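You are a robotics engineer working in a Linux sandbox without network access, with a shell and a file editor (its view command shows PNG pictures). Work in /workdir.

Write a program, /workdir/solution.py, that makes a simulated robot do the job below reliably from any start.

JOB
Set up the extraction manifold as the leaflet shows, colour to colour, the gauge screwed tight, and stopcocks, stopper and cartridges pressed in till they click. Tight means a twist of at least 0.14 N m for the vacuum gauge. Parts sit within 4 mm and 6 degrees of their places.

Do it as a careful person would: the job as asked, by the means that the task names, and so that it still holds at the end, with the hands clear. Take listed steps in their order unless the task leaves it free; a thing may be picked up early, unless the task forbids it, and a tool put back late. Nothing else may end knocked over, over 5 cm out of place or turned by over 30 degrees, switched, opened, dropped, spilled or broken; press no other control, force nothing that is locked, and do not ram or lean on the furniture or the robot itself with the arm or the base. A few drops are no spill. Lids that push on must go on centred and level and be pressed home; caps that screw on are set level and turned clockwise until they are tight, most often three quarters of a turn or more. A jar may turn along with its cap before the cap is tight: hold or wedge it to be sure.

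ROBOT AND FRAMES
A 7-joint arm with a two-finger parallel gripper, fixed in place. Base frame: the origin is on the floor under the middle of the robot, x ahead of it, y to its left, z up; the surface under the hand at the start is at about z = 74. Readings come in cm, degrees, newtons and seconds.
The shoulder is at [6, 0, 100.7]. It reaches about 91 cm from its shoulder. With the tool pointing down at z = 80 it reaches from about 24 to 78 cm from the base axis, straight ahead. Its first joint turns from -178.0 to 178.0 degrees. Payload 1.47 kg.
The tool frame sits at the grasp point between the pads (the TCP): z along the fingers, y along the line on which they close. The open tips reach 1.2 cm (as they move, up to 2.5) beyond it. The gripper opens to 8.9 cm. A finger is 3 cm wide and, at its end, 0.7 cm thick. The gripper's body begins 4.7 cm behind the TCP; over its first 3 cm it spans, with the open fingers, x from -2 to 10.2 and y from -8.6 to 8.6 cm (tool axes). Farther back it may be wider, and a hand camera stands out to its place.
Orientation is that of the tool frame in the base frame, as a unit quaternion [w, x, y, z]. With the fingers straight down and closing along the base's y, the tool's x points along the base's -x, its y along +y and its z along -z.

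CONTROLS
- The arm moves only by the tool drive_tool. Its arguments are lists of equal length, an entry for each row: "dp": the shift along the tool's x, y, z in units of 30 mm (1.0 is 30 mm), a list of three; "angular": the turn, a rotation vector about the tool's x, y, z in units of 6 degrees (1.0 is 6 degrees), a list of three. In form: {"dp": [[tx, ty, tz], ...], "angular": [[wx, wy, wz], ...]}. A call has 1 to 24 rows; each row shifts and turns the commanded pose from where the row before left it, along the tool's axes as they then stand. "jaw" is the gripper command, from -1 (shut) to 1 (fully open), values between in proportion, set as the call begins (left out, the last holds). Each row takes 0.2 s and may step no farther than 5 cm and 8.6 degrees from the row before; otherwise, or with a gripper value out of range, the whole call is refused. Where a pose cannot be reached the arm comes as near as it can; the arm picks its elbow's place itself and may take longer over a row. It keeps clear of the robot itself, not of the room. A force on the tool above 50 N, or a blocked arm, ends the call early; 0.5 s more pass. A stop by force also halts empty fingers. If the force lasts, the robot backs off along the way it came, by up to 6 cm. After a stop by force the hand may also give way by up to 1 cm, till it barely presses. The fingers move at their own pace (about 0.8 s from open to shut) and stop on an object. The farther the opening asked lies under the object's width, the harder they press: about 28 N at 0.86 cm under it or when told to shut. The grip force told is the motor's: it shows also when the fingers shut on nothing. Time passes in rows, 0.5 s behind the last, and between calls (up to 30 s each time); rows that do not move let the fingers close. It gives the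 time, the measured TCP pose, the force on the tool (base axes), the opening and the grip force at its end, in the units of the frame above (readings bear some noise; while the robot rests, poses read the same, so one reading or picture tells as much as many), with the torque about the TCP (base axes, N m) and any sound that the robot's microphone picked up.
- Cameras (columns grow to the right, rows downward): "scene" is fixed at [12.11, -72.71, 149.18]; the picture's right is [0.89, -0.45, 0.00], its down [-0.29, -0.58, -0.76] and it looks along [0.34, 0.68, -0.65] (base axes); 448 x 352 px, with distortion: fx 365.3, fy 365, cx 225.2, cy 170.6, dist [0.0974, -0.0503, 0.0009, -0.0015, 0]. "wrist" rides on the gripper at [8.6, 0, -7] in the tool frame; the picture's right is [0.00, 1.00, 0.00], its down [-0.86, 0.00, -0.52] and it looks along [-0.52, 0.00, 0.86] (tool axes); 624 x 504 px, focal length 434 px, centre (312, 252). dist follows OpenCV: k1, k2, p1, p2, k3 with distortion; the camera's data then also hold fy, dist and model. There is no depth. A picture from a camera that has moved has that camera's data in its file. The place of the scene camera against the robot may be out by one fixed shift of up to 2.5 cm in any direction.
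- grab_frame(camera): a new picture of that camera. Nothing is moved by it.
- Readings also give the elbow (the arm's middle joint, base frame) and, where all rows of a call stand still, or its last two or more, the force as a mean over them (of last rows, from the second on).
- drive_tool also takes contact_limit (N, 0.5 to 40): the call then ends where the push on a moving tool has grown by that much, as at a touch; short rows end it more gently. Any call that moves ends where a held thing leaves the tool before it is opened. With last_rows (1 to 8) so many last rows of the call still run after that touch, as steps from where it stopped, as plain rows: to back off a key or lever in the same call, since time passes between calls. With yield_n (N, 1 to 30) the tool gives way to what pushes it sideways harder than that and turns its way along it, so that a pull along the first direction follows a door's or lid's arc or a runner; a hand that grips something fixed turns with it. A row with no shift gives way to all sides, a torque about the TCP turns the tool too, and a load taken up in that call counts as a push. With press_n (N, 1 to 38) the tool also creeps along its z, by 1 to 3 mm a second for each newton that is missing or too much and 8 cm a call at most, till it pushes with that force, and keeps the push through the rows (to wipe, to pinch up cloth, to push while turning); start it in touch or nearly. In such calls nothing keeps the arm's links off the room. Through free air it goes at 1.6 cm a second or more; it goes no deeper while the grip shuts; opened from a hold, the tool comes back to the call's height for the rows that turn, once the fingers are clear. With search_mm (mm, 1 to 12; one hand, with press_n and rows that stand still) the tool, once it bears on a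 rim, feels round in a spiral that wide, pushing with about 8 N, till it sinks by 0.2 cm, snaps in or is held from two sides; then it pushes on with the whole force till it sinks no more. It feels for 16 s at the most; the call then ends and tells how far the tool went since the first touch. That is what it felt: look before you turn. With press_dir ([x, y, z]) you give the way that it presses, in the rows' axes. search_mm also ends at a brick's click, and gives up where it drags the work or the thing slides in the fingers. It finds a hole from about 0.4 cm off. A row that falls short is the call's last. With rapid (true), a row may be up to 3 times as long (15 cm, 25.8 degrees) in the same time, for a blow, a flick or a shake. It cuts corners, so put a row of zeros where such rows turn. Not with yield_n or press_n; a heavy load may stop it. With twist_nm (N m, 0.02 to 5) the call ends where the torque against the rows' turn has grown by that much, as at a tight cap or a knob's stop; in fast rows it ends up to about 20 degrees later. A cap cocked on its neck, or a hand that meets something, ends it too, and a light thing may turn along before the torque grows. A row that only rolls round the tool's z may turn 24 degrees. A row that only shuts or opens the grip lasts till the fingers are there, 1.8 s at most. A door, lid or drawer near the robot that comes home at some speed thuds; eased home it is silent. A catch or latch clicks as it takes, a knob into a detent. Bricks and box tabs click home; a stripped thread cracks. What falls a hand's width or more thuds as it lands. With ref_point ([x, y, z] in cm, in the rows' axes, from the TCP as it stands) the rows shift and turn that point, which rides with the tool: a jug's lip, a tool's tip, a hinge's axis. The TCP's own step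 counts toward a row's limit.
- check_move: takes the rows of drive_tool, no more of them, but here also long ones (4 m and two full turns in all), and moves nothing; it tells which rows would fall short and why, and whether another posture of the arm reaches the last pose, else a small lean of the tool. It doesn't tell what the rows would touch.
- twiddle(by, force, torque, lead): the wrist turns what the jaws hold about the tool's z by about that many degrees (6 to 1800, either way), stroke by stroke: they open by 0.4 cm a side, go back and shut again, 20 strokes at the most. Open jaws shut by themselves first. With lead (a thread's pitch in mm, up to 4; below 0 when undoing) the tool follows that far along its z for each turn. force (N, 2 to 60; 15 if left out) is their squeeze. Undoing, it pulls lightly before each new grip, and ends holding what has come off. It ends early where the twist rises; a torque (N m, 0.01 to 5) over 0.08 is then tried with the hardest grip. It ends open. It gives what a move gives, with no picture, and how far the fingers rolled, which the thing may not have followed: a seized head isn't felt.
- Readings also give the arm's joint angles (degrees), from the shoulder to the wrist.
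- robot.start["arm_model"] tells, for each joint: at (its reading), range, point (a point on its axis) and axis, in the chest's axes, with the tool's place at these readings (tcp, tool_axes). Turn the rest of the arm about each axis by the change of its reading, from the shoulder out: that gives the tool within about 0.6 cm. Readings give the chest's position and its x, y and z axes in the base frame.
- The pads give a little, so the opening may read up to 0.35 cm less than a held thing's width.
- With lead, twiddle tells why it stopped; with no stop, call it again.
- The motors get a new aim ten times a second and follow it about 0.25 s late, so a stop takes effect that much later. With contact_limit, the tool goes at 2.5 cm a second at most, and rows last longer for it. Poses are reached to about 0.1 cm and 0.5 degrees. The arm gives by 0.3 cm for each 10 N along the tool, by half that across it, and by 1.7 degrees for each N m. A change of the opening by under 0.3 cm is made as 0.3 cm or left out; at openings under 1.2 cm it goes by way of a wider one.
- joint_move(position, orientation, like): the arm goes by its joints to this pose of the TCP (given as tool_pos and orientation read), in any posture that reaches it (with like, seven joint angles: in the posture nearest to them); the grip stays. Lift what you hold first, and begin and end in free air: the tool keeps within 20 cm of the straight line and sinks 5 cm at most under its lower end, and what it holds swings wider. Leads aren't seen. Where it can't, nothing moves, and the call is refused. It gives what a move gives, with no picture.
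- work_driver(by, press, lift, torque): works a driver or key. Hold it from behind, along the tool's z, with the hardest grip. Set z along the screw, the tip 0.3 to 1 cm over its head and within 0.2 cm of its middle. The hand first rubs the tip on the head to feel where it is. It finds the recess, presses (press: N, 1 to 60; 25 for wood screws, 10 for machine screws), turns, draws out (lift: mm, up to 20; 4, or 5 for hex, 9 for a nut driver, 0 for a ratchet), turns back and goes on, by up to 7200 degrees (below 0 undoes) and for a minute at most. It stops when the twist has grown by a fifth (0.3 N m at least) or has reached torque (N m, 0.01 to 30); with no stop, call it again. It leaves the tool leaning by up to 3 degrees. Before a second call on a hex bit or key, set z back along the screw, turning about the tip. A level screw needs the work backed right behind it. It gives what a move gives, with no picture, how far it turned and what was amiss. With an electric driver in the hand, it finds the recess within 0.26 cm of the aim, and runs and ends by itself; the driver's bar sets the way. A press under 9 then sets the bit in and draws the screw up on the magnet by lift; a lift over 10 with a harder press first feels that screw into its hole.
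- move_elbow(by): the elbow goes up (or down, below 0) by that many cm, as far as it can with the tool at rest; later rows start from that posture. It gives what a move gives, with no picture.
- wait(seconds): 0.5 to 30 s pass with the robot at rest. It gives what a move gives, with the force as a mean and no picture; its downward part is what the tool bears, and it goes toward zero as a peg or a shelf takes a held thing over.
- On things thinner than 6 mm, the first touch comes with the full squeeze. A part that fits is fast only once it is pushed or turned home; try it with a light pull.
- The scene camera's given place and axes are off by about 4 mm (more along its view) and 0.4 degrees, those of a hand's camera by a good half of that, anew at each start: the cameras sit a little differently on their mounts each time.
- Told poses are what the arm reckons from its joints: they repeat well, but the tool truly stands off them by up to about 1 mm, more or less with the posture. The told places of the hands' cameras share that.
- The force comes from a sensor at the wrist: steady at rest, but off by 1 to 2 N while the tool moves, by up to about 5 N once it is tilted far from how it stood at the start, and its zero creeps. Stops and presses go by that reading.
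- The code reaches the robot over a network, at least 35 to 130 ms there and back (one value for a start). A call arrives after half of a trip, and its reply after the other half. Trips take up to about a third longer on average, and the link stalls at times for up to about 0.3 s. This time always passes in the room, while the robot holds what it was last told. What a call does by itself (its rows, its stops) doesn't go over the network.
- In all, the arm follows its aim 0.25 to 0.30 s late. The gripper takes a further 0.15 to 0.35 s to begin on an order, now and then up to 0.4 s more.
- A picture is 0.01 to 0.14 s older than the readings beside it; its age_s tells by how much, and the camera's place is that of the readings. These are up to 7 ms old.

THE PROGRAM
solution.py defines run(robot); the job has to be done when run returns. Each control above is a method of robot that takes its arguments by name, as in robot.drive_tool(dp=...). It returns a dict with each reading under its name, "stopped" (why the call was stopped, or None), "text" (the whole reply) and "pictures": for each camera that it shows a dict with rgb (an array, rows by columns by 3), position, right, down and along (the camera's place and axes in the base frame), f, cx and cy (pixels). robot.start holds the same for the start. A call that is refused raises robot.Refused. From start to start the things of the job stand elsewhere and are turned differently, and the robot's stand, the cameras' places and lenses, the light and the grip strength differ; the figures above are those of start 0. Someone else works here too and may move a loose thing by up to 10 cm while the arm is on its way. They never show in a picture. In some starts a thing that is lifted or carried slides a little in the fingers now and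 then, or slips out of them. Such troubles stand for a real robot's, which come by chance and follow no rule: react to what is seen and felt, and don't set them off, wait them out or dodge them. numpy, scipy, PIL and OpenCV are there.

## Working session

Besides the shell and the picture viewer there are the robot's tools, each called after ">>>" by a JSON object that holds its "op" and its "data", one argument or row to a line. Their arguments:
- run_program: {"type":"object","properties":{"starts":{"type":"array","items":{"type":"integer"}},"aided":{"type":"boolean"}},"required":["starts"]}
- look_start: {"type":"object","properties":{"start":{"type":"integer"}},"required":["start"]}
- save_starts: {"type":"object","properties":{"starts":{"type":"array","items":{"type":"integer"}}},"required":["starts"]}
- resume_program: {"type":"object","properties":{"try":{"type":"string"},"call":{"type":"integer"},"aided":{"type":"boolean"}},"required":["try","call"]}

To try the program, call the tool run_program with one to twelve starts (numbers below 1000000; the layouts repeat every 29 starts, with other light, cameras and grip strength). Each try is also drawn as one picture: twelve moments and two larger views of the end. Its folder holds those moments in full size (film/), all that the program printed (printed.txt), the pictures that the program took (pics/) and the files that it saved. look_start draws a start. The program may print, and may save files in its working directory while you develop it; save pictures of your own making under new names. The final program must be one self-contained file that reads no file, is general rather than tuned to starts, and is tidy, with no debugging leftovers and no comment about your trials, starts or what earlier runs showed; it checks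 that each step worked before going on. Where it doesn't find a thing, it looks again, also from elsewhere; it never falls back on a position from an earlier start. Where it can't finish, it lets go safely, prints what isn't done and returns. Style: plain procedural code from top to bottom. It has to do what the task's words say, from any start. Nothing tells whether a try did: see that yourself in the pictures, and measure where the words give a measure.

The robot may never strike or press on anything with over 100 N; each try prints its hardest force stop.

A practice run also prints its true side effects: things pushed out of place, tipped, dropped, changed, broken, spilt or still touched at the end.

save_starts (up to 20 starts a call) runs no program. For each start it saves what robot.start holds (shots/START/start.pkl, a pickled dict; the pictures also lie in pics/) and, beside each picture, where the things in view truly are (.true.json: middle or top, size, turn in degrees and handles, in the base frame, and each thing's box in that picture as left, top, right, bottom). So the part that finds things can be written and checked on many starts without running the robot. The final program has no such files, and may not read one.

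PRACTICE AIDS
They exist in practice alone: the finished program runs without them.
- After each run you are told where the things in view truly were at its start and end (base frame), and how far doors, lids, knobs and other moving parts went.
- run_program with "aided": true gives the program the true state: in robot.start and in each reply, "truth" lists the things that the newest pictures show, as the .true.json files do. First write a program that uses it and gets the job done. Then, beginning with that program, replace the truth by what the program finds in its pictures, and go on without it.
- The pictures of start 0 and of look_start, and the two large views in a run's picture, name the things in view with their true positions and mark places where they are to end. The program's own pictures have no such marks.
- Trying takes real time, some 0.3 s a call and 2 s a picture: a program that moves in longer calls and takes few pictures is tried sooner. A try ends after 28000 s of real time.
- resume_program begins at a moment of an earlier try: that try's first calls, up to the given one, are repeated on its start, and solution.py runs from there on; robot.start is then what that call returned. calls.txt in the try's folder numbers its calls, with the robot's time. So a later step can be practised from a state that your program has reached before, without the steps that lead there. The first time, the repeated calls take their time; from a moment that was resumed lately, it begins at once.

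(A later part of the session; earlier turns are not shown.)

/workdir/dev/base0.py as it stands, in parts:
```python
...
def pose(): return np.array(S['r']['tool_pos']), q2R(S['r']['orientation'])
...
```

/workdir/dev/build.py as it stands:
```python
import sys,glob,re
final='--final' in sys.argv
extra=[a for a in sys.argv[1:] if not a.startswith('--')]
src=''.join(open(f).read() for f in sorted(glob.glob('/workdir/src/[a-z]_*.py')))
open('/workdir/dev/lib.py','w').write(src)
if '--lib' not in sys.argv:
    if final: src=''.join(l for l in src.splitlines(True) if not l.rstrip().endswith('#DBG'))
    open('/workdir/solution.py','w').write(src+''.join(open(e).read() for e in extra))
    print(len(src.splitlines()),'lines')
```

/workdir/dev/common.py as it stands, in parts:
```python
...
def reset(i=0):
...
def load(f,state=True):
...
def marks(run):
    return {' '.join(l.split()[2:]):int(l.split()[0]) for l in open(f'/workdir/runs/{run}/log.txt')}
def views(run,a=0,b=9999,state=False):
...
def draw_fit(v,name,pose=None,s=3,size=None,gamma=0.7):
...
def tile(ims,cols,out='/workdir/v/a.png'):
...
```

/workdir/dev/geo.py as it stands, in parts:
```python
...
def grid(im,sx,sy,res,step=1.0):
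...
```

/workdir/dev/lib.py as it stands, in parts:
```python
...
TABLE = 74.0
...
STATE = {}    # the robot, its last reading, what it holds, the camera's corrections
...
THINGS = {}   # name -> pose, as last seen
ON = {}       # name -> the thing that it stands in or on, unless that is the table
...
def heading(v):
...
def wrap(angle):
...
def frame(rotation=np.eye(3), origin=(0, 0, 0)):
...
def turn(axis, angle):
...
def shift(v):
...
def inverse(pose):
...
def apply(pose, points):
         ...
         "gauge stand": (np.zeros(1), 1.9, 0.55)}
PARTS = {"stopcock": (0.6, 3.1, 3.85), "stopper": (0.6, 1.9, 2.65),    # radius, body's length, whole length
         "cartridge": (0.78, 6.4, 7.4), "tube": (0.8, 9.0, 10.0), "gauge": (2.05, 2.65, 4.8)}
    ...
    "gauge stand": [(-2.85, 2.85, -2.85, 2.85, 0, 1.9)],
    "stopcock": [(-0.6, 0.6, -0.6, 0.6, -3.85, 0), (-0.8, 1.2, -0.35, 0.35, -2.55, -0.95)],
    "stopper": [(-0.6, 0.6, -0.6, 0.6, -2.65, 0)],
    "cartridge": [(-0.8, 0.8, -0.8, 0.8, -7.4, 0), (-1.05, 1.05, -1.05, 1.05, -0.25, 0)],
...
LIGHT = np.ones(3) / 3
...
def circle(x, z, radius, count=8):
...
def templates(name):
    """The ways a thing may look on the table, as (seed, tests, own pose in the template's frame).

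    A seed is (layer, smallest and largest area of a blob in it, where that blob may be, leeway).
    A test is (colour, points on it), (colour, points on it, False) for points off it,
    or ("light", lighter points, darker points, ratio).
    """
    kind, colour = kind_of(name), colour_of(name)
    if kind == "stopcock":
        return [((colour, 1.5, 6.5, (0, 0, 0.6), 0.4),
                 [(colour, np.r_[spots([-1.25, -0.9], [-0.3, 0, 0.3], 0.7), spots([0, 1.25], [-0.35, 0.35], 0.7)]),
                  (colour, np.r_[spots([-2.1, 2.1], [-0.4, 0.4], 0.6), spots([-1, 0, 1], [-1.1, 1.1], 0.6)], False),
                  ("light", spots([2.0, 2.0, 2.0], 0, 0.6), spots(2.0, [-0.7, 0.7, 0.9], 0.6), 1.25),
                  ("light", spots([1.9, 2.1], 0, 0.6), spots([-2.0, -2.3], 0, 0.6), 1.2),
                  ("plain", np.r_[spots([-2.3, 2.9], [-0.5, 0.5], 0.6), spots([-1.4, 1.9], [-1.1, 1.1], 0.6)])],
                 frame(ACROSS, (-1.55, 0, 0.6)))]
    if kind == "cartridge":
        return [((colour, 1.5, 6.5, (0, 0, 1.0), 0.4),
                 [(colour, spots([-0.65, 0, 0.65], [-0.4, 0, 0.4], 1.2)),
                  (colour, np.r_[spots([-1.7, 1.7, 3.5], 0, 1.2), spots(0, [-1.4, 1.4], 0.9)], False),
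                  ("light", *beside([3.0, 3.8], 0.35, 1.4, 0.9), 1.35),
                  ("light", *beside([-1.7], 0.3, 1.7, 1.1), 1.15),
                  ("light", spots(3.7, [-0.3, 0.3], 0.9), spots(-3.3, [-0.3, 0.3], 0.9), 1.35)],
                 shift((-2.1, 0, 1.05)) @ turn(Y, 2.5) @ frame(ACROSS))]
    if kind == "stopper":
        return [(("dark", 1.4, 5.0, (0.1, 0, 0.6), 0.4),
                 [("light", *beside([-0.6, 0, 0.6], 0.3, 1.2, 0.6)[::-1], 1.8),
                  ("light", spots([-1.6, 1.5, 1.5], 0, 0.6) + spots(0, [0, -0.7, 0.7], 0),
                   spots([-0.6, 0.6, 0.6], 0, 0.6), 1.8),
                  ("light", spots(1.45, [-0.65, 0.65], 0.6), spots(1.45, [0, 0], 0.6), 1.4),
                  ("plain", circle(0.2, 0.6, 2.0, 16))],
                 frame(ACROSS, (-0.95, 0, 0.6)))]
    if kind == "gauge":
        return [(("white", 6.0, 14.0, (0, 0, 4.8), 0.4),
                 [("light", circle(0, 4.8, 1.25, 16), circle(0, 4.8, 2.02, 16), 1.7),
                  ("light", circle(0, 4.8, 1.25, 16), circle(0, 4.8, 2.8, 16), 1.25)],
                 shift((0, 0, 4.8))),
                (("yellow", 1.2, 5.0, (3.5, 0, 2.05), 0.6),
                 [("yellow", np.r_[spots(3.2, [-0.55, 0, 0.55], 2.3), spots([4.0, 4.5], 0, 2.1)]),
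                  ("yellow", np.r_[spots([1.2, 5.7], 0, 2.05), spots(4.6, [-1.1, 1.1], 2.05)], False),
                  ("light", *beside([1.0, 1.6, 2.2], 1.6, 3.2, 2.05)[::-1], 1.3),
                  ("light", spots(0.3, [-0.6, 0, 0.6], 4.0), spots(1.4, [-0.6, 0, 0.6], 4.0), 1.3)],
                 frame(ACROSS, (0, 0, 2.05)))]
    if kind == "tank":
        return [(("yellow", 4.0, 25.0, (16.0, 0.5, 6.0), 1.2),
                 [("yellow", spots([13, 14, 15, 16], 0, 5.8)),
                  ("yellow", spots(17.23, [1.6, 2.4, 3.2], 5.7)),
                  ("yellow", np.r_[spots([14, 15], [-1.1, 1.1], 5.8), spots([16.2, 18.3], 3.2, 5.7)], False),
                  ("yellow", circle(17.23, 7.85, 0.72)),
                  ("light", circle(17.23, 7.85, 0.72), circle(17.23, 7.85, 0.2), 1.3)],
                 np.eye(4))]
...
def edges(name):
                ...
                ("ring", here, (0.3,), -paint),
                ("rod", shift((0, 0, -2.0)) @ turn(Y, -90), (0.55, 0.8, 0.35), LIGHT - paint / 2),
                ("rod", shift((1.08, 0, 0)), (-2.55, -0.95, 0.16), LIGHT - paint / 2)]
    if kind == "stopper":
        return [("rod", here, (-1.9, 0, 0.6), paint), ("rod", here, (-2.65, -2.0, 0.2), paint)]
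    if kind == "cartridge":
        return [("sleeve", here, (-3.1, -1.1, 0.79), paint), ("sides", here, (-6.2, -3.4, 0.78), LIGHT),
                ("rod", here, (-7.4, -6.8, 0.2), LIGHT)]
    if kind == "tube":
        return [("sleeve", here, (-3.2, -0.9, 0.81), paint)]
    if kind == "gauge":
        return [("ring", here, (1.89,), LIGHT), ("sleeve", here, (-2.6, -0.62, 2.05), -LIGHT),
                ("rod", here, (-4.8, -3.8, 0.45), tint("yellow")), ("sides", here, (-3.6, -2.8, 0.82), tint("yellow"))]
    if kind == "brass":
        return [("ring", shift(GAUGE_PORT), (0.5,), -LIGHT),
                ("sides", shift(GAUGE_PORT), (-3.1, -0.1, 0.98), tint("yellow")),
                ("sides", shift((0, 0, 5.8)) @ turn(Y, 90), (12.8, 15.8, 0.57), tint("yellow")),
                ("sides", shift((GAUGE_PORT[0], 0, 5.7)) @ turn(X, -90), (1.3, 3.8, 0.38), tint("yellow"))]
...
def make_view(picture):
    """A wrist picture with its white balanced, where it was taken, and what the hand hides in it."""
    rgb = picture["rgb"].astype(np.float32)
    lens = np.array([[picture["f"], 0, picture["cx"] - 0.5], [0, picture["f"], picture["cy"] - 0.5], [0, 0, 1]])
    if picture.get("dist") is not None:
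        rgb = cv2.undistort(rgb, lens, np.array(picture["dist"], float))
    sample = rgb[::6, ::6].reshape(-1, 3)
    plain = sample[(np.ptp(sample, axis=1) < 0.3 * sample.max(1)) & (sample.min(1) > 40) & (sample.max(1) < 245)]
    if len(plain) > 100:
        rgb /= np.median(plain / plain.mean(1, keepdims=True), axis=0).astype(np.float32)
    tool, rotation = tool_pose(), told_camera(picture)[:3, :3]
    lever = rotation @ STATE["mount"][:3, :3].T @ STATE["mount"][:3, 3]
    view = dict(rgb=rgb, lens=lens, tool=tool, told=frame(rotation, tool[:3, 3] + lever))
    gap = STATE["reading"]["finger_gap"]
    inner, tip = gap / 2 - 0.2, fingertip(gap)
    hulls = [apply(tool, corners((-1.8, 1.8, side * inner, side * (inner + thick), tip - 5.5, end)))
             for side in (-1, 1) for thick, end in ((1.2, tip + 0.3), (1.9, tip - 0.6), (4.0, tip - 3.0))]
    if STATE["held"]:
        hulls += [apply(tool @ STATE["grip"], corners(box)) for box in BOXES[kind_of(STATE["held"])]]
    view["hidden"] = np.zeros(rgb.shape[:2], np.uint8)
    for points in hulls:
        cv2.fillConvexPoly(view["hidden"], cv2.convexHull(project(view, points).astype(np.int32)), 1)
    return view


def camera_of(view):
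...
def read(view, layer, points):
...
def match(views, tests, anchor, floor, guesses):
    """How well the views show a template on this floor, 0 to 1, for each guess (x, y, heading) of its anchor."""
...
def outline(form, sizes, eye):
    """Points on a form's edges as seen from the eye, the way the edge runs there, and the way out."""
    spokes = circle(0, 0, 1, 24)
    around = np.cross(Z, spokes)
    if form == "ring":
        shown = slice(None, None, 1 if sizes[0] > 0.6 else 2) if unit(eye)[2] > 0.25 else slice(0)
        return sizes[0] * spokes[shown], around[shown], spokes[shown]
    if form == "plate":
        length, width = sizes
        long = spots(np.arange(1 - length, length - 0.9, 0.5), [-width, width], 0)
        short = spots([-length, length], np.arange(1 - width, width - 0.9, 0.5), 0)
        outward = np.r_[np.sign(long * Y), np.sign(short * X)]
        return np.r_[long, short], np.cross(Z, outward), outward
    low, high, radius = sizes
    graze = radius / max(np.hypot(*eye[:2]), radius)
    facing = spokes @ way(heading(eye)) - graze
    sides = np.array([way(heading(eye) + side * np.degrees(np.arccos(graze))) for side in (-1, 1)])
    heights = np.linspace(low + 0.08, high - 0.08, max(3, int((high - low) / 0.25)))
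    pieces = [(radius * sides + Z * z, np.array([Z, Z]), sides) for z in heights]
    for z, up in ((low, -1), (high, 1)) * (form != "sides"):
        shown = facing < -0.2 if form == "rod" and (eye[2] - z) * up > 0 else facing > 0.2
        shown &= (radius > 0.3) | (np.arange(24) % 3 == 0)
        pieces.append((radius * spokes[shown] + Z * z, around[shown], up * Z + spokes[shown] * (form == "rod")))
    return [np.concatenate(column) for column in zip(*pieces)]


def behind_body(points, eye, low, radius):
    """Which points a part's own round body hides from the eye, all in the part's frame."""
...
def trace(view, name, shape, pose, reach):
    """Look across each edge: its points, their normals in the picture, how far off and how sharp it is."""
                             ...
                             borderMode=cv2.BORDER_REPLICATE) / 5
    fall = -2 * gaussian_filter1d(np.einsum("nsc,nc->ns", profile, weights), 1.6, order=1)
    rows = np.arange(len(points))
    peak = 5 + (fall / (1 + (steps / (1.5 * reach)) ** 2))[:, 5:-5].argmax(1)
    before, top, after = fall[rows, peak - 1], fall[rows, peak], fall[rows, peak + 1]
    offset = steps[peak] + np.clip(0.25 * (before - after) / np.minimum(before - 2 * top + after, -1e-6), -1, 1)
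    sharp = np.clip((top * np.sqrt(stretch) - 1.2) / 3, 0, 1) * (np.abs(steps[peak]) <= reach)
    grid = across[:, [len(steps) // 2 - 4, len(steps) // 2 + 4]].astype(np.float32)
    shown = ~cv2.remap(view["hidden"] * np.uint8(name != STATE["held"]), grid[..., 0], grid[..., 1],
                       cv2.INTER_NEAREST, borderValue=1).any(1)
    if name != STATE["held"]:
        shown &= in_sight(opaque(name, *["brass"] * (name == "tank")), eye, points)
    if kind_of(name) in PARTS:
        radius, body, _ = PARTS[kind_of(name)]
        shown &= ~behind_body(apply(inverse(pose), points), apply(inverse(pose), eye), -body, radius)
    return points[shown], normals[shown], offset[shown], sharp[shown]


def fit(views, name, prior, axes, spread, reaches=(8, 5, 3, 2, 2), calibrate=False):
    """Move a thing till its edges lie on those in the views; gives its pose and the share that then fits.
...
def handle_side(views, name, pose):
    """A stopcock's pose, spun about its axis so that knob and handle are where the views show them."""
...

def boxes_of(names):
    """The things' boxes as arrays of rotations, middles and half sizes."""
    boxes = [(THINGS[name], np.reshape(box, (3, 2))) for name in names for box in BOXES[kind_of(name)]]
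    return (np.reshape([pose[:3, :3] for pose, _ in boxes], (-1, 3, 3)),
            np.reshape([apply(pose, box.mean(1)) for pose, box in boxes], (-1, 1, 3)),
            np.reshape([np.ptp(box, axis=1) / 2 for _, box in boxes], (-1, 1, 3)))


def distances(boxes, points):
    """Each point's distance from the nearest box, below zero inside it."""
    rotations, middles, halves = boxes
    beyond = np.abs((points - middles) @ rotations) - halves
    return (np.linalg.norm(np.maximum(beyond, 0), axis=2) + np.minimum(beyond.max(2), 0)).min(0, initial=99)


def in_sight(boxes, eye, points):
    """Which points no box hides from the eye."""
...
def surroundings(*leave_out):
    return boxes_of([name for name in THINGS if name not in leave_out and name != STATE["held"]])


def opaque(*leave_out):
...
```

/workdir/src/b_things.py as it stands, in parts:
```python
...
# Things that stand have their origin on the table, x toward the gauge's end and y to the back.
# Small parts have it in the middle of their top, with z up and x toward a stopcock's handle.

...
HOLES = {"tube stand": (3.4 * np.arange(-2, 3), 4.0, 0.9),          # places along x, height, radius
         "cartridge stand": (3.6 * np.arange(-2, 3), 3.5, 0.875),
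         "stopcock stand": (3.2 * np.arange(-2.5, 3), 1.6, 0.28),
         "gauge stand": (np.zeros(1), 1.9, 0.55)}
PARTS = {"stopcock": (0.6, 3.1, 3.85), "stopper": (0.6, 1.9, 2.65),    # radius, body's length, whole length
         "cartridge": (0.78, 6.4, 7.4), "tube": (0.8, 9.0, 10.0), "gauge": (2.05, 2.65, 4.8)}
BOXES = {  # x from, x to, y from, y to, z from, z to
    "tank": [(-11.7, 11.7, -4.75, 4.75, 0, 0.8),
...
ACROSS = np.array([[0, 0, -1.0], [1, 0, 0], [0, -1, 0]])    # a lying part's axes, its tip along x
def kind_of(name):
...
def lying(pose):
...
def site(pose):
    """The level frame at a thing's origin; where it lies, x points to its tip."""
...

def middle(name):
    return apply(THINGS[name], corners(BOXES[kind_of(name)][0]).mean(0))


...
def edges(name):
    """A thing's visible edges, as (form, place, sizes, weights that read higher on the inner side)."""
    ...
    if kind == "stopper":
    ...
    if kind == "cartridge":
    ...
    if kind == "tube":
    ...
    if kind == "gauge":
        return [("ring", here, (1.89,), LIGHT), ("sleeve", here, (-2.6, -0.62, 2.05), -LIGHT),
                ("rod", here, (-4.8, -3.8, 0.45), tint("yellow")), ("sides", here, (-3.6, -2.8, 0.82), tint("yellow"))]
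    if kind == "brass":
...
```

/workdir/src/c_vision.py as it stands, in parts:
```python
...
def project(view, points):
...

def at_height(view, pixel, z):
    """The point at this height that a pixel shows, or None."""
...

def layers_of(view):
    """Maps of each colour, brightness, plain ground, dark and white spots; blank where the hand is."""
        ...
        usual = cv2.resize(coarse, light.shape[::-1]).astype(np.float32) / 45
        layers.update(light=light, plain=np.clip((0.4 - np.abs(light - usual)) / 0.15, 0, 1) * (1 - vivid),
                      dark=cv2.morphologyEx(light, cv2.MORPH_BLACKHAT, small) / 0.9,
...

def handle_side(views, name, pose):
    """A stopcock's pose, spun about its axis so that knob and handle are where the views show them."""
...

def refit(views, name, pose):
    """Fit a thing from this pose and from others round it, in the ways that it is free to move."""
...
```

```bash
cd /workdir; python - <<'E'
import re
p='src/b_things.py'; s=open(p).read()
s=s.replace('''BOXES = {  # x from''','''LYING = {"stopcock": (0.6, 0), "stopper": (0.6, 0), "cartridge": (1.05, 2.7),    # the top's height, the axis' dip
         "tube": (0.8, 0), "gauge": (2.05, 0)}
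SEATS = {  # (part, base): how high the part's origin sits over the base's, and how deep the part goes in
    ("brass", "tank"): (0, 0), ("gauge", "brass"): (11.6, 1.05), ("gauge", "gauge stand"): (5.6, 1.1),
    ("rack", "tank"): (0.8, 12.0), ("lid", "tank"): (10.0, 2.8),
    ("tube", "rack"): (10.5, 5.7), ("tube", "tube stand"): (10.5, 3.5),
    ("stopper", "lid"): (6.8, 0.75), ("cartridge", "stopcock"): (6.6, 0.75),
    ("stopcock", "lid"): (8.0, 0.75), ("stopcock", "stopcock stand"): (4.6, 0.75)}
BOXES = {  # x from''')
s=s.replace('''def middle(name):''','''def floors():
    """The heights of the table and of the flat tops on which a loose part may lie."""
    return [TABLE] + [THINGS[name][2, 3] + BOXES[name][0][5] for name in ("lid", "rack", *HOLES) if name in THINGS]


def laid(kind):
    """A lying part's pose over its floor, the tip along x."""
    return shift(Z * LYING[kind][0]) @ turn(Y, LYING[kind][1]) @ frame(ACROSS)


def at_rest(name, pose):
    """The nearest pose in which a thing can truly rest: level, and at the height of what bears it."""
    kind, own, heights = kind_of(name), np.eye(4), [TABLE]
    if name in ON:
        heights = [THINGS[ON[name]][2, 3] + SEATS[kind, kind_of(ON[name])][0]]
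    elif kind in PARTS and lying(pose):
        own, heights = laid(kind) @ turn(Z, heading((inverse(site(pose) @ laid(kind)) @ pose)[:3, 0])), floors()
    elif kind in PARTS:
        own, heights = shift(Z * PARTS[kind][2]), floors()
    floor = min(heights, key=lambda height: abs(height + own[2, 3] - pose[2, 3]))
    return shift(Z * (floor - pose[2, 3])) @ site(pose) @ own


def middle(name):''')
open(p,'w').write(s)
p='src/f_planning.py'; s=open(p).read()
s=re.sub(r'SEATS = \{.*?0\.75\)\}\n','',s,flags=re.S)
open(p,'w').write(s)
E
cd dev; cat > t_size.py <<'E'
from common import *
import re,collections
np.set_printoptions(linewidth=200,suppress=True)
kind=sys.argv[1]; R=collections.defaultdict(list); S=collections.defaultdict(list)
for run in sys.argv[2:]:
    reset(int(run.split('start')[1])); seen=set()
    for l in open(f'/workdir/runs/{run}/log.txt'):
        m=re.match(r'(\d+) t\d+ measure (.*?) (\d\.\d+) d.* at \[(.*)\]',l)
        if not m or kind_of(m[2])!=kind or (m[1],m[2]) in seen or float(m[3])<.45: continue
        seen.add((m[1],m[2])); n=m[2]
        v=load(f'/workdir/runs/{run}/v{int(m[1]):04d}.pkl')
        if STATE['held']==n or n not in THINGS: continue
        P=THINGS[n].copy(); at=np.array(m[4].split(),float)
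        if np.linalg.norm(at-P[:3,3])>.6: continue
        P[:3,3]=at; P=at_rest(n,P); ly=kind in PARTS and lying(P)
        axes,spread=(turn(Z,heading(P[:3,2]))[:3,:3],(.5,.5,.06,15,.2,10)) if ly else (np.eye(3),(.5,.5,.06,.2,.2,15 if kind in PARTS else 2))
        P2,sh=fit([v],n,P,axes,spread)
        if kind=='stopcock': P2,sh=fit([v],n,handle_side([v],n,at_rest(n,P2)),axes,spread)
        eye=camera_of(v)[:3,3]; key=('lying' if ly else 'in '+kind_of(ON.get(n,'none')))
        S[key].append((sh,P2[2,3]-P[2,3]))
        for i,e in enumerate(edges(n)):
            pts,nn,off,s=trace(v,n,[e],P2,3)
            if not len(pts): continue
            o=off*np.linalg.norm(pts-eye,axis=1)/434; z=apply(inverse(P2@e[1]),pts)[:,2]
            parts={'all':z==z} if e[0] in('ring','plate','sides') else {'low':z<e[2][0]+.01,'high':z>e[2][1]-.01,'side':(z>e[2][0]+.01)&(z<e[2][1]-.01)}
            for k,sel in parts.items():
                if sel.any(): R[key,i,e[0],e[2],k].append((np.median(o[sel&(s>.5)]) if (sel&(s>.5)).any() else np.nan,s[sel].mean()))
for k in S: print(k,len(S[k]),'share',np.median(np.array(S[k])[:,0]).round(2),np.min(np.array(S[k])[:,0]).round(2),'dz',np.median(np.array(S[k])[:,1]).round(2))
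for k in sorted(R): r=np.array(R[k]); print(*k,'off %.3f +-%.3f sharp %.2f'%(np.nanmedian(r[:,0]),np.nanstd(r[:,0]),np.median(r[:,1])))
E
python t_size.py stopcock 015_start0 015_start9 2>/dev/null;  python t_size.py cartridge 015_start0 2>/dev/null; python t_size.py stopper 015_start0 015_start9 2>/dev/null
```

```text
lying 42 share 0.7 0.57 dz -0.01
in stopcock stand 30 share 0.74 0.65 dz 0.01
in lid 18 share 0.6 0.55 dz -0.0
in lid 0 rod (-3.1, 0, 0.6) high off -0.007 +-0.007 sharp 1.00
in lid 0 rod (-3.1, 0, 0.6) low off -0.044 +-0.000 sharp 1.00
in lid 0 rod (-3.1, 0, 0.6) side off 0.007 +-0.005 sharp 0.75
in lid 2 ring (0.3,) all off 0.001 +-0.021 sharp 0.88
in lid 3 rod (0.55, 0.8, 0.35) high off -0.014 +-0.033 sharp 0.90
in lid 3 rod (0.55, 0.8, 0.35) low off 0.004 +-0.031 sharp 1.00
in lid 3 rod (0.55, 0.8, 0.35) side off -0.003 +-0.014 sharp 1.00
in lid 4 rod (-2.55, -0.95, 0.16) high off 0.007 +-0.047 sharp 0.06
in lid 4 rod (-2.55, -0.95, 0.16) low off -0.011 +-0.000 sharp 0.00
in lid 4 rod (-2.55, -0.95, 0.16) side off -0.029 +-0.008 sharp 0.53
in stopcock stand 0 rod (-3.1, 0, 0.6) high off -0.002 +-0.005 sharp 1.00
in stopcock stand 0 rod (-3.1, 0, 0.6) side off 0.018 +-0.005 sharp 0.94
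in stopcock stand 2 ring (0.3,) all off 0.006 +-0.043 sharp 0.83
in stopcock stand 3 rod (0.55, 0.8, 0.35) high off -0.017 +-0.027 sharp 1.00
in stopcock stand 3 rod (0.55, 0.8, 0.35) low off -0.008 +-0.012 sharp 1.00
in stopcock stand 3 rod (0.55, 0.8, 0.35) side off -0.005 +-0.022 sharp 1.00
in stopcock stand 4 rod (-2.55, -0.95, 0.16) high off 0.002 +-0.017 sharp 1.00
in stopcock stand 4 rod (-2.55, -0.95, 0.16) low off 0.004 +-0.007 sharp 1.00
in stopcock stand 4 rod (-2.55, -0.95, 0.16) side off -0.008 +-0.018 sharp 1.00
lying 0 rod (-3.1, 0, 0.6) high off -0.058 +-0.035 sharp 1.00
lying 0 rod (-3.1, 0, 0.6) low off -0.011 +-0.033 sharp 1.00
lying 0 rod (-3.1, 0, 0.6) side off 0.012 +-0.006 sharp 0.96
lying 1 sides (-3.75, -3.25, 0.2) all off 0.005 +-0.005 sharp 1.00
lying 2 ring (0.3,) all off 0.055 +-0.007 sharp 0.25
lying 3 rod (0.55, 0.8, 0.35) high off -0.018 +-0.012 sharp 1.00
lying 3 rod (0.55, 0.8, 0.35) low off -0.017 +-0.021 sharp 1.00
lying 3 rod (0.55, 0.8, 0.35) side off -0.022 +-0.018 sharp 1.00
lying 4 rod (-2.55, -0.95, 0.16) high off -0.018 +-0.023 sharp 1.00
lying 4 rod (-2.55, -0.95, 0.16) low off 0.044 +-0.073 sharp 1.00
lying 4 rod (-2.55, -0.95, 0.16) side off -0.022 +-0.021 sharp 1.00
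lying 22 share 0.89 0.86 dz -0.0
in stopcock 1 share 0.92 0.92 dz -0.02
in stopcock 0 sleeve (-3.1, -1.1, 0.79) high off -0.011 +-0.000 sharp 1.00
in stopcock 0 sleeve (-3.1, -1.1, 0.79) low off -0.009 +-0.000 sharp 1.00
in stopcock 0 sleeve (-3.1, -1.1, 0.79) side off 0.007 +-0.000 sharp 0.95
in stopcock 1 sides (-6.2, -3.4, 0.78) all off 0.006 +-0.000 sharp 0.95
lying 0 sleeve (-3.1, -1.1, 0.79) high off -0.013 +-0.003 sharp 1.00
lying 0 sleeve (-3.1, -1.1, 0.79) low off -0.016 +-0.004 sharp 1.00
lying 0 sleeve (-3.1, -1.1, 0.79) side off 0.004 +-0.004 sharp 1.00
lying 1 sides (-6.2, -3.4, 0.78) all off 0.008 +-0.003 sharp 1.00
lying 2 rod (-7.4, -6.8, 0.2) high off -0.163 +-0.041 sharp 0.00
lying 2 rod (-7.4, -6.8, 0.2) low off 0.063 +-0.025 sharp 1.00
lying 2 rod (-7.4, -6.8, 0.2) side off 0.005 +-0.003 sharp 1.00
lying 8 share 0.76 0.6 dz -0.01
in lid 2 share 0.71 0.57 dz 0.0
in lid 0 rod (-1.9, 0, 0.6) high off -0.012 +-0.012 sharp 0.60
in lid 0 rod (-1.9, 0, 0.6) side off 0.007 +-0.000 sharp 1.00
lying 0 rod (-1.9, 0, 0.6) high off -0.019 +-0.021 sharp 1.00
lying 0 rod (-1.9, 0, 0.6) low off -0.007 +-0.006 sharp 0.76
lying 0 rod (-1.9, 0, 0.6) side off -0.010 +-0.009 sharp 1.00
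lying 1 rod (-2.65, -2.0, 0.2) high off 0.079 +-0.015 sharp 0.54
lying 1 rod (-2.65, -2.0, 0.2) low off 0.008 +-0.028 sharp 1.00
lying 1 rod (-2.65, -2.0, 0.2) side off -0.014 +-0.009 sharp 1.00
```

```bash
cd /workdir; python - <<'E'
import re
p='src/b_things.py'; s=open(p).read()
s=s.replace('''PARTS = {"stopcock": (0.6, 3.1, 3.85), "stopper": (0.6, 1.9, 2.65),''','''PARTS = {"stopcock": (0.6, 3.0, 3.8), "stopper": (0.6, 1.9, 2.7),''')
s=s.replace('''("stopper", "lid"): (6.8, 0.75), ("cartridge", "stopcock"): (6.6, 0.75),
    ("stopcock", "lid"): (8.0, 0.75), ("stopcock", "stopcock stand"): (4.6, 0.75)}''','''("stopper", "lid"): (6.9, 0.8), ("cartridge", "stopcock"): (6.6, 0.8),
    ("stopcock", "lid"): (8.0, 0.8), ("stopcock", "stopcock stand"): (4.58, 0.8)}''')
s=s.replace('''"stopcock": [(-0.6, 0.6, -0.6, 0.6, -3.85, 0), (-0.8, 1.2, -0.35, 0.35, -2.55, -0.95)],
    "stopper": [(-0.6, 0.6, -0.6, 0.6, -2.65, 0)],''','''"stopcock": [(-0.6, 0.6, -0.6, 0.6, -3.8, 0), (-0.8, 1.2, -0.35, 0.35, -2.5, -0.9)],
    "stopper": [(-0.6, 0.6, -0.6, 0.6, -2.7, 0)],''')
old=s[s.index('    if kind == "stopcock":\n        return [("rod", here'):s.index('    if kind == "tube":\n        return [("sleeve"')]
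s=s.replace(old,'''    if kind == "stopcock":
        return [("rod", here, (-3.02, 0, 0.61), paint), ("pin", here, (-3.8, -3.1, 0.2), LIGHT),
                ("ring", here, (0.3,), -paint),
                ("rod", shift((0, 0, -1.95)) @ turn(Y, -90), (0.55, 0.78, 0.34), LIGHT - paint / 2),
                ("rod", shift((1.08, 0, 0)), (-2.52, -0.91, 0.15), LIGHT - paint / 2)]
    if kind == "stopper":
        return [("rod", here, (-1.89, 0, 0.6), paint), ("pin", here, (-2.7, -2.0, 0.19), paint)]
    if kind == "cartridge":
        return [("sleeve", here, (-3.02, -1.05, 0.79), paint), ("sides", here, (-6.1, -3.3, 0.785), LIGHT),
                ("pin", here, (-7.4, -6.7, 0.2), LIGHT)]
''')
s=s.replace("frame(ACROSS, (-1.55, 0, 0.6)))]","shift(-1.5 * X) @ laid(kind))]").replace("shift((-2.1, 0, 1.05)) @ turn(Y, 2.5) @ frame(ACROSS))]","shift(-2.05 * X) @ laid(kind))]").replace("frame(ACROSS, (-0.95, 0, 0.6)))]","shift(-0.95 * X) @ laid(kind))]").replace("frame(ACROSS, (0, 0, 2.05)))]","laid(kind))]")
open(p,'w').write(s)
p='src/c_vision.py'; s=open(p).read()
old=s[s.index('    heights = np.linspace(low + 0.08'):s.index('    return [np.concatenate(column) for column in zip(*pieces)]\n\n\ndef behind')]
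s=s.replace(old,'''    heights = np.linspace(low + 0.08 + 0.2 * (form == "pin"), high - 0.08, max(3, int((high - low) / 0.25)))
    pieces = [(radius * sides + Z * z, np.array([Z, Z]), sides) for z in heights]
    ends = {"sides": [], "pin": [(low, -1, 0.12)]}.get(form, [(low, -1, radius), (high, 1, radius)])
    for z, up, rim in ends:
        shown = facing < -0.2 if form != "sleeve" and (eye[2] - z) * up > 0 else facing > 0.2
        shown &= (rim > 0.3) | (np.abs(facing) > 0.7) & (np.arange(24) % (1 if form == "pin" else 2) == 0)
        pieces.append((rim * spokes[shown] + Z * z, around[shown], up * Z + spokes[shown] * (form != "sleeve")))
''')
old=s[s.index('    shown = ~cv2.remap(view["hidden"] * np.uint8'):s.index('    if kind_of(name) in PARTS:\n        radius, body, _ = PARTS')]
s=s.replace(old,'''    shown = ~cv2.remap(view["hidden"] * np.uint8(name != STATE["held"]), grid[..., 0], grid[..., 1],
                       cv2.INTER_NEAREST, borderValue=1).any(1)
    shown &= in_sight(view["fingers"] if name == STATE["held"] else opaque(name, *["brass"] * (name == "tank")),
                      eye, points)
''')
s=s.replace('''    view["hidden"] = np.zeros(rgb.shape[:2], np.uint8)
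''','''    view["fingers"] = stack([(tool, (-1.6, 1.6, side * (gap / 2 + 0.1), side * (gap / 2 + 1.3), tip - 6, tip))
                             for side in (-1, 1)])
    view["hidden"] = np.zeros(rgb.shape[:2], np.uint8)
''')
old=s[s.index('def boxes_of(names):'):s.index('def distances(')]
s=s.replace(old,'''def stack(boxes):
    """Boxes, each with its pose, as arrays of rotations, middles and half sizes."""
    boxes = [(pose, np.reshape(box, (3, 2))) for pose, box in boxes]
    return (np.reshape([pose[:3, :3] for pose, _ in boxes], (-1, 3, 3)),
            np.reshape([apply(pose, box.mean(1)) for pose, box in boxes], (-1, 1, 3)),
            np.reshape([np.ptp(box, axis=1) / 2 for _, box in boxes], (-1, 1, 3)))


''')
s=s.replace('''    return boxes_of([name for name in THINGS if name not in leave_out and name != STATE["held"]])''','''    return stack([(pose, box) for name, pose in THINGS.items() if name not in (*leave_out, STATE["held"])
                  for box in BOXES[kind_of(name)]])''')
open(p,'w').write(s)
E
grep -n boxes_of src/*.py dev/*.py | grep -v lib.py; cd dev; python t_size.py stopcock 015_start0 015_start9 2>/dev/null | grep -E "^lying|share";  python t_size.py cartridge 015_start0 2>/dev/null | grep lying; python t_size.py stopper 015_start0 015_start9 2>/dev/null | grep lying; for k in tube gauge lid rack; do python t_size.py $k 015_start0 015_start9 2>/dev/null | awk '{k=$0} /share/||NR<9||/ 6 | 7 /' | head -14; done
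```

```text
lying 42 share 0.85 0.72 dz -0.0
in stopcock stand 30 share 0.8 0.65 dz 0.02
in lid 18 share 0.65 0.57 dz -0.01
lying 0 rod (-3.02, 0, 0.61) high off -0.006 +-0.005 sharp 1.00
lying 0 rod (-3.02, 0, 0.61) low off -0.010 +-0.007 sharp 1.00
lying 0 rod (-3.02, 0, 0.61) side off 0.006 +-0.006 sharp 0.96
lying 1 pin (-3.8, -3.1, 0.2) low off 0.015 +-0.028 sharp 1.00
lying 1 pin (-3.8, -3.1, 0.2) side off 0.006 +-0.005 sharp 1.00
lying 2 ring (0.3,) all off 0.115 +-0.018 sharp 0.30
lying 3 rod (0.55, 0.78, 0.34) high off -0.002 +-0.008 sharp 1.00
lying 3 rod (0.55, 0.78, 0.34) low off -0.004 +-0.019 sharp 1.00
lying 3 rod (0.55, 0.78, 0.34) side off -0.011 +-0.015 sharp 1.00
lying 4 rod (-2.52, -0.91, 0.15) high off 0.002 +-0.029 sharp 1.00
lying 4 rod (-2.52, -0.91, 0.15) low off 0.064 +-0.053 sharp 1.00
lying 4 rod (-2.52, -0.91, 0.15) side off -0.013 +-0.017 sharp 1.00
lying 22 share 0.89 0.84 dz 0.02
lying 0 sleeve (-3.02, -1.05, 0.79) high off 0.001 +-0.002 sharp 1.00
lying 0 sleeve (-3.02, -1.05, 0.79) low off -0.002 +-0.004 sharp 1.00
lying 0 sleeve (-3.02, -1.05, 0.79) side off 0.003 +-0.004 sharp 1.00
lying 1 sides (-6.1, -3.3, 0.785) all off 0.001 +-0.003 sharp 1.00
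lying 2 pin (-7.4, -6.7, 0.2) low off 0.059 +-0.019 sharp 1.00
lying 2 pin (-7.4, -6.7, 0.2) side off 0.005 +-0.004 sharp 1.00
lying 8 share 0.81 0.67 dz -0.01
lying 0 rod (-1.89, 0, 0.6) high off -0.016 +-0.023 sharp 1.00
lying 0 rod (-1.89, 0, 0.6) low off 0.005 +-0.005 sharp 0.75
lying 0 rod (-1.89, 0, 0.6) side off -0.010 +-0.009 sharp 1.00
lying 1 pin (-2.7, -2.0, 0.19) low off -0.009 +-0.005 sharp 1.00
lying 1 pin (-2.7, -2.0, 0.19) side off 0.003 +-0.044 sharp 1.00
in tube stand 20 share 0.85 0.47 dz 0.0
in rack 10 share 0.57 0.51 dz 0.0
in rack 0 sleeve (-3.2, -0.9, 0.81) high off 0.002 +-0.002 sharp 0.98
in rack 0 sleeve (-3.2, -0.9, 0.81) low off 0.002 +-0.053 sharp 0.54
in rack 0 sleeve (-3.2, -0.9, 0.81) side off 0.015 +-0.005 sharp 0.60
in tube stand 0 sleeve (-3.2, -0.9, 0.81) high off -0.017 +-0.009 sharp 1.00
in tube stand 0 sleeve (-3.2, -0.9, 0.81) low off -0.023 +-0.007 sharp 1.00
in tube stand 0 sleeve (-3.2, -0.9, 0.81) side off 0.015 +-0.007 sharp 0.86
in none 4 share 0.86 0.61 dz -0.0
in brass 8 share 0.6 0.56 dz 0.02
in brass 0 ring (1.89,) all off 0.005 +-0.007 sharp 1.00
in brass 1 sleeve (-2.6, -0.62, 2.05) high off -0.051 +-0.003 sharp 0.17
in brass 1 sleeve (-2.6, -0.62, 2.05) low off 0.022 +-0.038 sharp 0.89
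in brass 1 sleeve (-2.6, -0.62, 2.05) side off 0.078 +-0.021 sharp 0.99
in none 0 ring (1.89,) all off -0.001 +-0.004 sharp 1.00
in none 1 sleeve (-2.6, -0.62, 2.05) high off -0.037 +-0.006 sharp 0.95
in none 5 share 0.88 0.69 dz -0.02
in tank 25 share 0.68 0.51 dz 0.01
in none 0 ring (1.32,) all off 0.009 +-0.005 sharp 1.00
in none 1 ring (1.32,) all off 0.012 +-0.005 sharp 1.00
in none 2 ring (1.32,) all off 0.004 +-0.007 sharp 1.00
in none 3 ring (1.32,) all off 0.005 +-0.004 sharp 1.00
in none 4 ring (1.32,) all off 0.002 +-0.002 sharp 1.00
in none 5 ring (1.32,) all off 0.016 +-0.004 sharp 1.00
in none 6 ring (0.21,) all off -0.001 +-0.002 sharp 1.00
in none 7 ring (0.21,) all off 0.000 +-0.004 sharp 1.00
in tank 6 ring (0.21,) all off -0.003 +-0.006 sharp 1.00
in tank 7 ring (0.21,) all off -0.002 +-0.003 sharp 1.00
in none 5 share 1.0 1.0 dz -0.06
in tank 12 share 0.97 0.63 dz -0.01
in none 0 ring (1.39,) all off 0.007 +-0.004 sharp 1.00
in none 1 ring (0.875,) all off 0.002 +-0.001 sharp 1.00
in none 2 ring (1.39,) all off 0.008 +-0.004 sharp 1.00
in none 3 ring (0.875,) all off 0.001 +-0.002 sharp 1.00
in none 4 ring (1.39,) all off -0.002 +-0.005 sharp 1.00
in none 5 ring (0.875,) all off 0.008 +-0.001 sharp 1.00
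in none 6 ring (1.39,) all off 0.007 +-0.004 sharp 1.00
in none 7 ring (0.875,) all off -0.001 +-0.002 sharp 1.00
in tank 6 ring (1.39,) all off 0.004 +-0.004 sharp 0.54
in tank 7 ring (0.875,) all off -0.002 +-0.005 sharp 0.29
```

```bash
cd /workdir; sed -i 's/(-3.02, -1.05, 0.79)/(-2.98, -1.01, 0.79)/; s/(-3.2, -0.9, 0.81)/(-3.18, -0.92, 0.82)/; s/(-2.6, -0.62, 2.05), -LIGHT/(-2.6, -0.66, 2.12), -LIGHT/; s/shift(-2.05 \* X) @ laid/shift(-2.0 * X) @ laid/' src/b_things.py; cd dev; cat > t_side.py <<'E'
from common import *
import re
out=[]
for run in sys.argv[1:]:
    reset(int(run.split('start')[1])); seen=set()
    for l in open(f'/workdir/runs/{run}/log.txt'):
        m=re.match(r'(\d+) t\d+ measure (\w+ stopcock) (\d\.\d+) d.* at \[(.*)\]',l)
        if not m or (m[1],m[2]) in seen or float(m[3])<.3: continue
        seen.add((m[1],m[2])); n=m[2]
        v=load(f'/workdir/runs/{run}/v{int(m[1]):04d}.pkl'); held=STATE['held']==n
        P=THINGS[n].copy(); at=np.array(m[4].split(),float)
        if np.linalg.norm(at-P[:3,3])>.6 or held and STATE['grip'][2,2]>-.99: continue
        P[:3,3]=at; ly=lying(P)
        if not held:
            P=at_rest(n,P)
            axes,spread=(turn(Z,heading(P[:3,2]))[:3,:3],(.5,.5,.06,.1,.2,10)) if ly else (np.eye(3),(.5,.5,.06,.2,.2,.1))
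            P,sh=fit([v],n,P,axes,spread)
        sp=np.arange(0,360,12); sc=np.array([handle_score([v],n,P@turn(Z,s)) for s in sp])
        b=sp[sc.argmax()]; other=sc[np.abs(wrap(sp-b))>60].max()
        out.append((sc.max()-other,run[-2:],m[1],n[:3],'held' if held else 'ly' if ly else ON.get(n,'')[:4],int(wrap(b)),round(sc.max(),1),draw_fit(v,n,P@turn(Z,b),4,200,.6)))
out.sort(key=lambda o:o[0])
for o in out[:24]: print(round(o[0],1),*o[1:-1],end=' | ')
print(); print(np.round([o[0] for o in out[24:]],1))
tile([o[-1] for o in out[:24]],8)
E
cd ..; python - <<'E'
p='src/c_vision.py'; s=open(p).read()
old=s[s.index('def handle_side('):s.index('def refit(')]
s=s.replace(old,'''def handle_score(views, name, pose):
    """How well the views show a stopcock's knob and handle where this pose has them."""
    traces = [trace(view, name, edges(name)[-2:], pose, 3) for view in views]
    return sum(np.sum(sharp * (np.abs(offset) < 2.5) - 0.4) for _, _, offset, sharp in traces)


def handle_side(views, name, pose):
    """A stopcock's pose, spun about its axis so that knob and handle are where the views show them."""
    return max((pose @ turn(Z, spin) for spin in range(0, 360, 12)), key=lambda one: handle_score(views, name, one))


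''')
open(p,'w').write(s)
E
cd dev; python t_side.py 015_start0 015_start9
```

```text
0.1 t0 1049 blu stop 0 10.8 | 0.1 t0 1134 pur stop 0 10.8 | 0.2 t0 932 gre stop 0 10.4 | 0.2 t9 704 red stop 0 10.8 | 0.9 t0 712 red stop -180 9.1 | 1.3 t9 1220 pur held 144 4.1 | 2.1 t9 1204 pur stop -180 12.5 | 2.4 t9 976 gre stop -180 11.4 | 2.5 t0 1319 red lid -180 2.1 | 2.9 t9 709 red stop 0 11.3 | 4.1 t0 1635 yel lid 12 7.4 | 4.1 t0 830 yel stop 0 15.2 | 4.2 t0 861 yel lid 0 8.6 | 4.3 t0 1422 red lid -12 4.1 | 4.9 t0 732 red held 0 8.8 | 4.9 t9 823 yel stop -180 15.7 | 5.3 t9 726 red held 0 8.8 | 5.6 t0 1843 yel lid 0 8.9 | 5.7 t0 717 red stop 0 13.5 | 5.8 t0 742 red lid 0 12.7 | 6.0 t9 853 yel lid 0 13.3 | 6.5 t9 1085 blu stop 0 14.4 | 7.0 t0 849 yel held 0 10.8 | 7.1 t9 842 yel held 0 11.8 | 
[ 8.2  8.6  8.9  9.   9.1  9.1  9.1  9.2  9.2  9.9 10.2 10.3 11.  11.6
 12.2 12.4 12.4 12.6 12.7 12.9 13.  13.2 13.5 13.8 13.9 14.  14.  14.6
 14.6 14.7 15.6 15.8 16.8 16.8 16.9 16.9 17.  17.5 17.7 18.3 18.7 18.8
 19.  19.5 19.8 19.9 20.2 20.2 20.3 20.5 20.6 20.7 20.7 21.2 22.3 22.3
 22.3 22.4 22.4 22.4 22.8 22.8 22.9 23.6 23.7 23.8 25.7 25.9 26.5 27.2
 27.8 28.  28.2 28.2 28.5 28.7 29. ]
```

View /workdir/v/a.png

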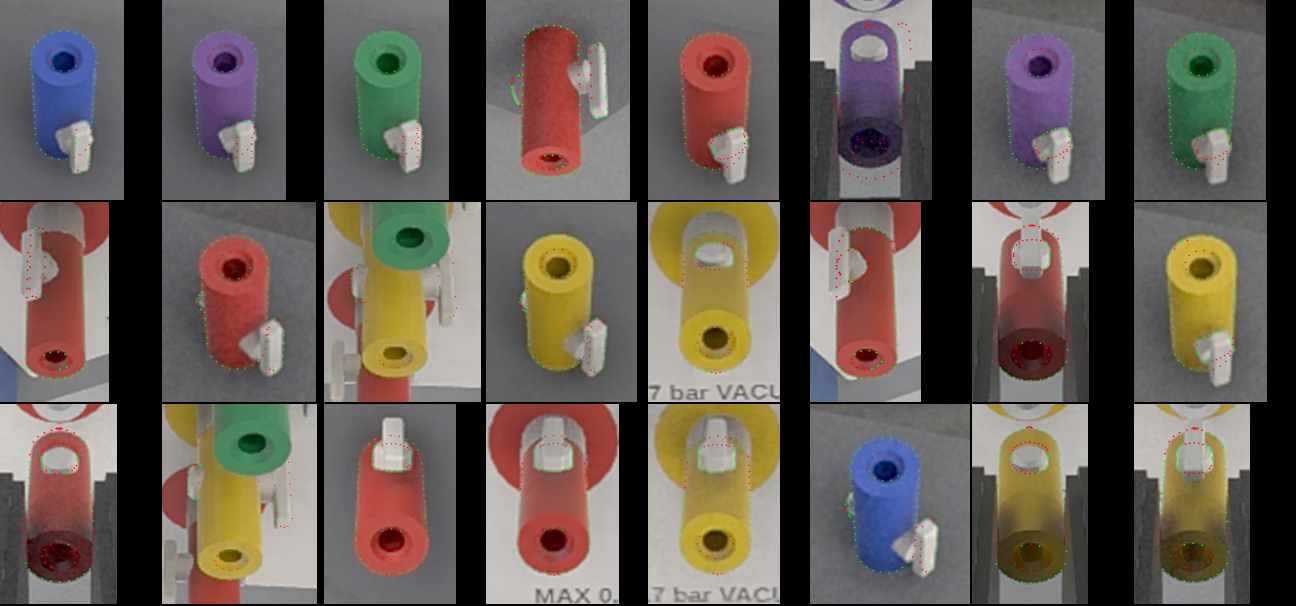

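```bash
cd /workdir; python - <<'E'
p='src/c_vision.py'; s=open(p).read()
old=s[s.index('def handle_score('):s.index('def refit(')]
s=s.replace(old,'''def handle_score(view, name, pose):
    """How much white a stopcock's knob, hub and handle cover in the view, less what else they cover."""
    def rod(place, low, high, radius):
        return shadow(view, apply(pose @ place, np.r_[circle(0, low, radius, 16), circle(0, high, radius, 16)]))

    layers, across = layers_of(view), shift(-1.95 * Z) @ turn(Y, 90)
    body, knob = rod(np.eye(4), -3.0, 0, 0.6), rod(across, -0.8, -0.5, 0.34)
    handle = rod(across, 0.5, 0.95, 0.34) | rod(shift(1.08 * X), -2.55, -0.9, 0.15)
    front, back = (handle, knob) if apply(inverse(pose), camera_of(view)[:3, 3])[0] > 0 else (knob, handle)
    return np.nansum(1 - 2 * layers["vivid"][front & body]) + np.nansum(layers["pale"][(front | back) & ~body])


def handle_side(views, name, pose):
    """A stopcock's pose, spun about its axis so that its handle is where the views show it."""
    return max((pose @ turn(Z, spin) for spin in range(0, 360, 10)),
               key=lambda guess: sum(handle_score(view, name, guess) for view in views))


''')
s=s.replace('''    view["hidden"] = np.zeros(rgb.shape[:2], np.uint8)
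    for points in hulls:
        cv2.fillConvexPoly(view["hidden"], cv2.convexHull(project(view, points).astype(np.int32)), 1)
    return view
''','''    view["hidden"] = np.uint8(np.any([shadow(view, points) for points in hulls], axis=0))
    return view
''')
s=s.replace('''def at_height(view, pixel, z):''','''def shadow(view, points):
    """The pixels that the hull of these points covers."""
    hull = cv2.convexHull(np.int32(8 * project(view, points)))
    return cv2.fillConvexPoly(np.zeros(view["rgb"].shape[:2], np.uint8), hull, 1, shift=3) > 0


def at_height(view, pixel, z):''')
s=s.replace('''        layers.update(light=light, plain=''','''        layers.update(light=light, vivid=vivid, pale=np.clip((light - usual - 0.15) / 0.15, -1, 1 - 2 * vivid),
                      plain=''')
open(p,'w').write(s)
E
cd dev; sed -i 's/handle_score(\[v\],n/handle_score(v,n/; s/if np.linalg.norm(at-P\[:3,3\])>.6 or held and.*/if np.linalg.norm(at-P[:3,3])>.6 or held: continue/; s/out.append((sc.max()-other,/out.append(((sc.max()-other)\/abs(sc.max()),/; s/round(o\[0\],1)/round(o[0],2)/' t_side.py;  python t_side.py 015_start0 015_start9
```

```text
0.05 t0 1422 red lid -132 632.2 | 0.06 t0 1529 yel lid -108 -338.0 | 0.07 t0 1205 red lid 24 -310.0 | 0.1 t0 1319 red lid -120 629.7 | 0.11 t0 958 gre lid 0 147.4 | 0.18 t0 1635 yel lid -36 -288.3 | 0.28 t0 742 red lid 0 187.1 | 0.33 t9 853 yel lid 0 172.6 | 0.33 t0 1162 pur lid 0 139.8 | 0.34 t0 717 red stop -180 250.1 | 0.36 t9 976 gre stop 0 232.8 | 0.38 t9 828 yel stop -180 201.9 | 0.38 t0 1049 blu stop 0 227.7 | 0.38 t9 1204 pur stop 0 230.0 | 0.39 t0 1134 pur stop 0 246.7 | 0.43 t0 712 red stop 0 206.9 | 0.44 t0 1214 red lid 60 -313.7 | 0.44 t0 932 gre stop 0 233.2 | 0.46 t9 823 yel stop 0 188.9 | 0.54 t0 1739 yel lid -36 -222.0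 | 0.66 t0 1949 yel lid 0 -207.3 | 0.7 t9 1004 gre lid 0 147.9 | 0.76 t0 2055 yel lid -48 -214.7 | 0.76 t0 1843 yel lid 0 -192.0 | 
[0.9 1.1 1.1 1.1 1.2 1.2 1.2 1.2 1.3 1.3 1.3 1.4 1.4 1.4 1.4 1.4 1.4 1.5
 1.5 1.5 1.5 1.5 1.5 1.6 1.6 1.6 1.6 1.6 1.6 1.6 1.6 1.6 1.6 1.6 1.6 1.7
 1.7 1.7 1.7 1.7 1.7 1.7 1.7 1.7 1.8 1.8 1.8 1.8 1.8 1.9 1.9 1.9 1.9 2.
 2.  2.  2.  2.  2.1 2.1 2.2 2.5 2.5 3.8 5.4 5.9 6.1]
```

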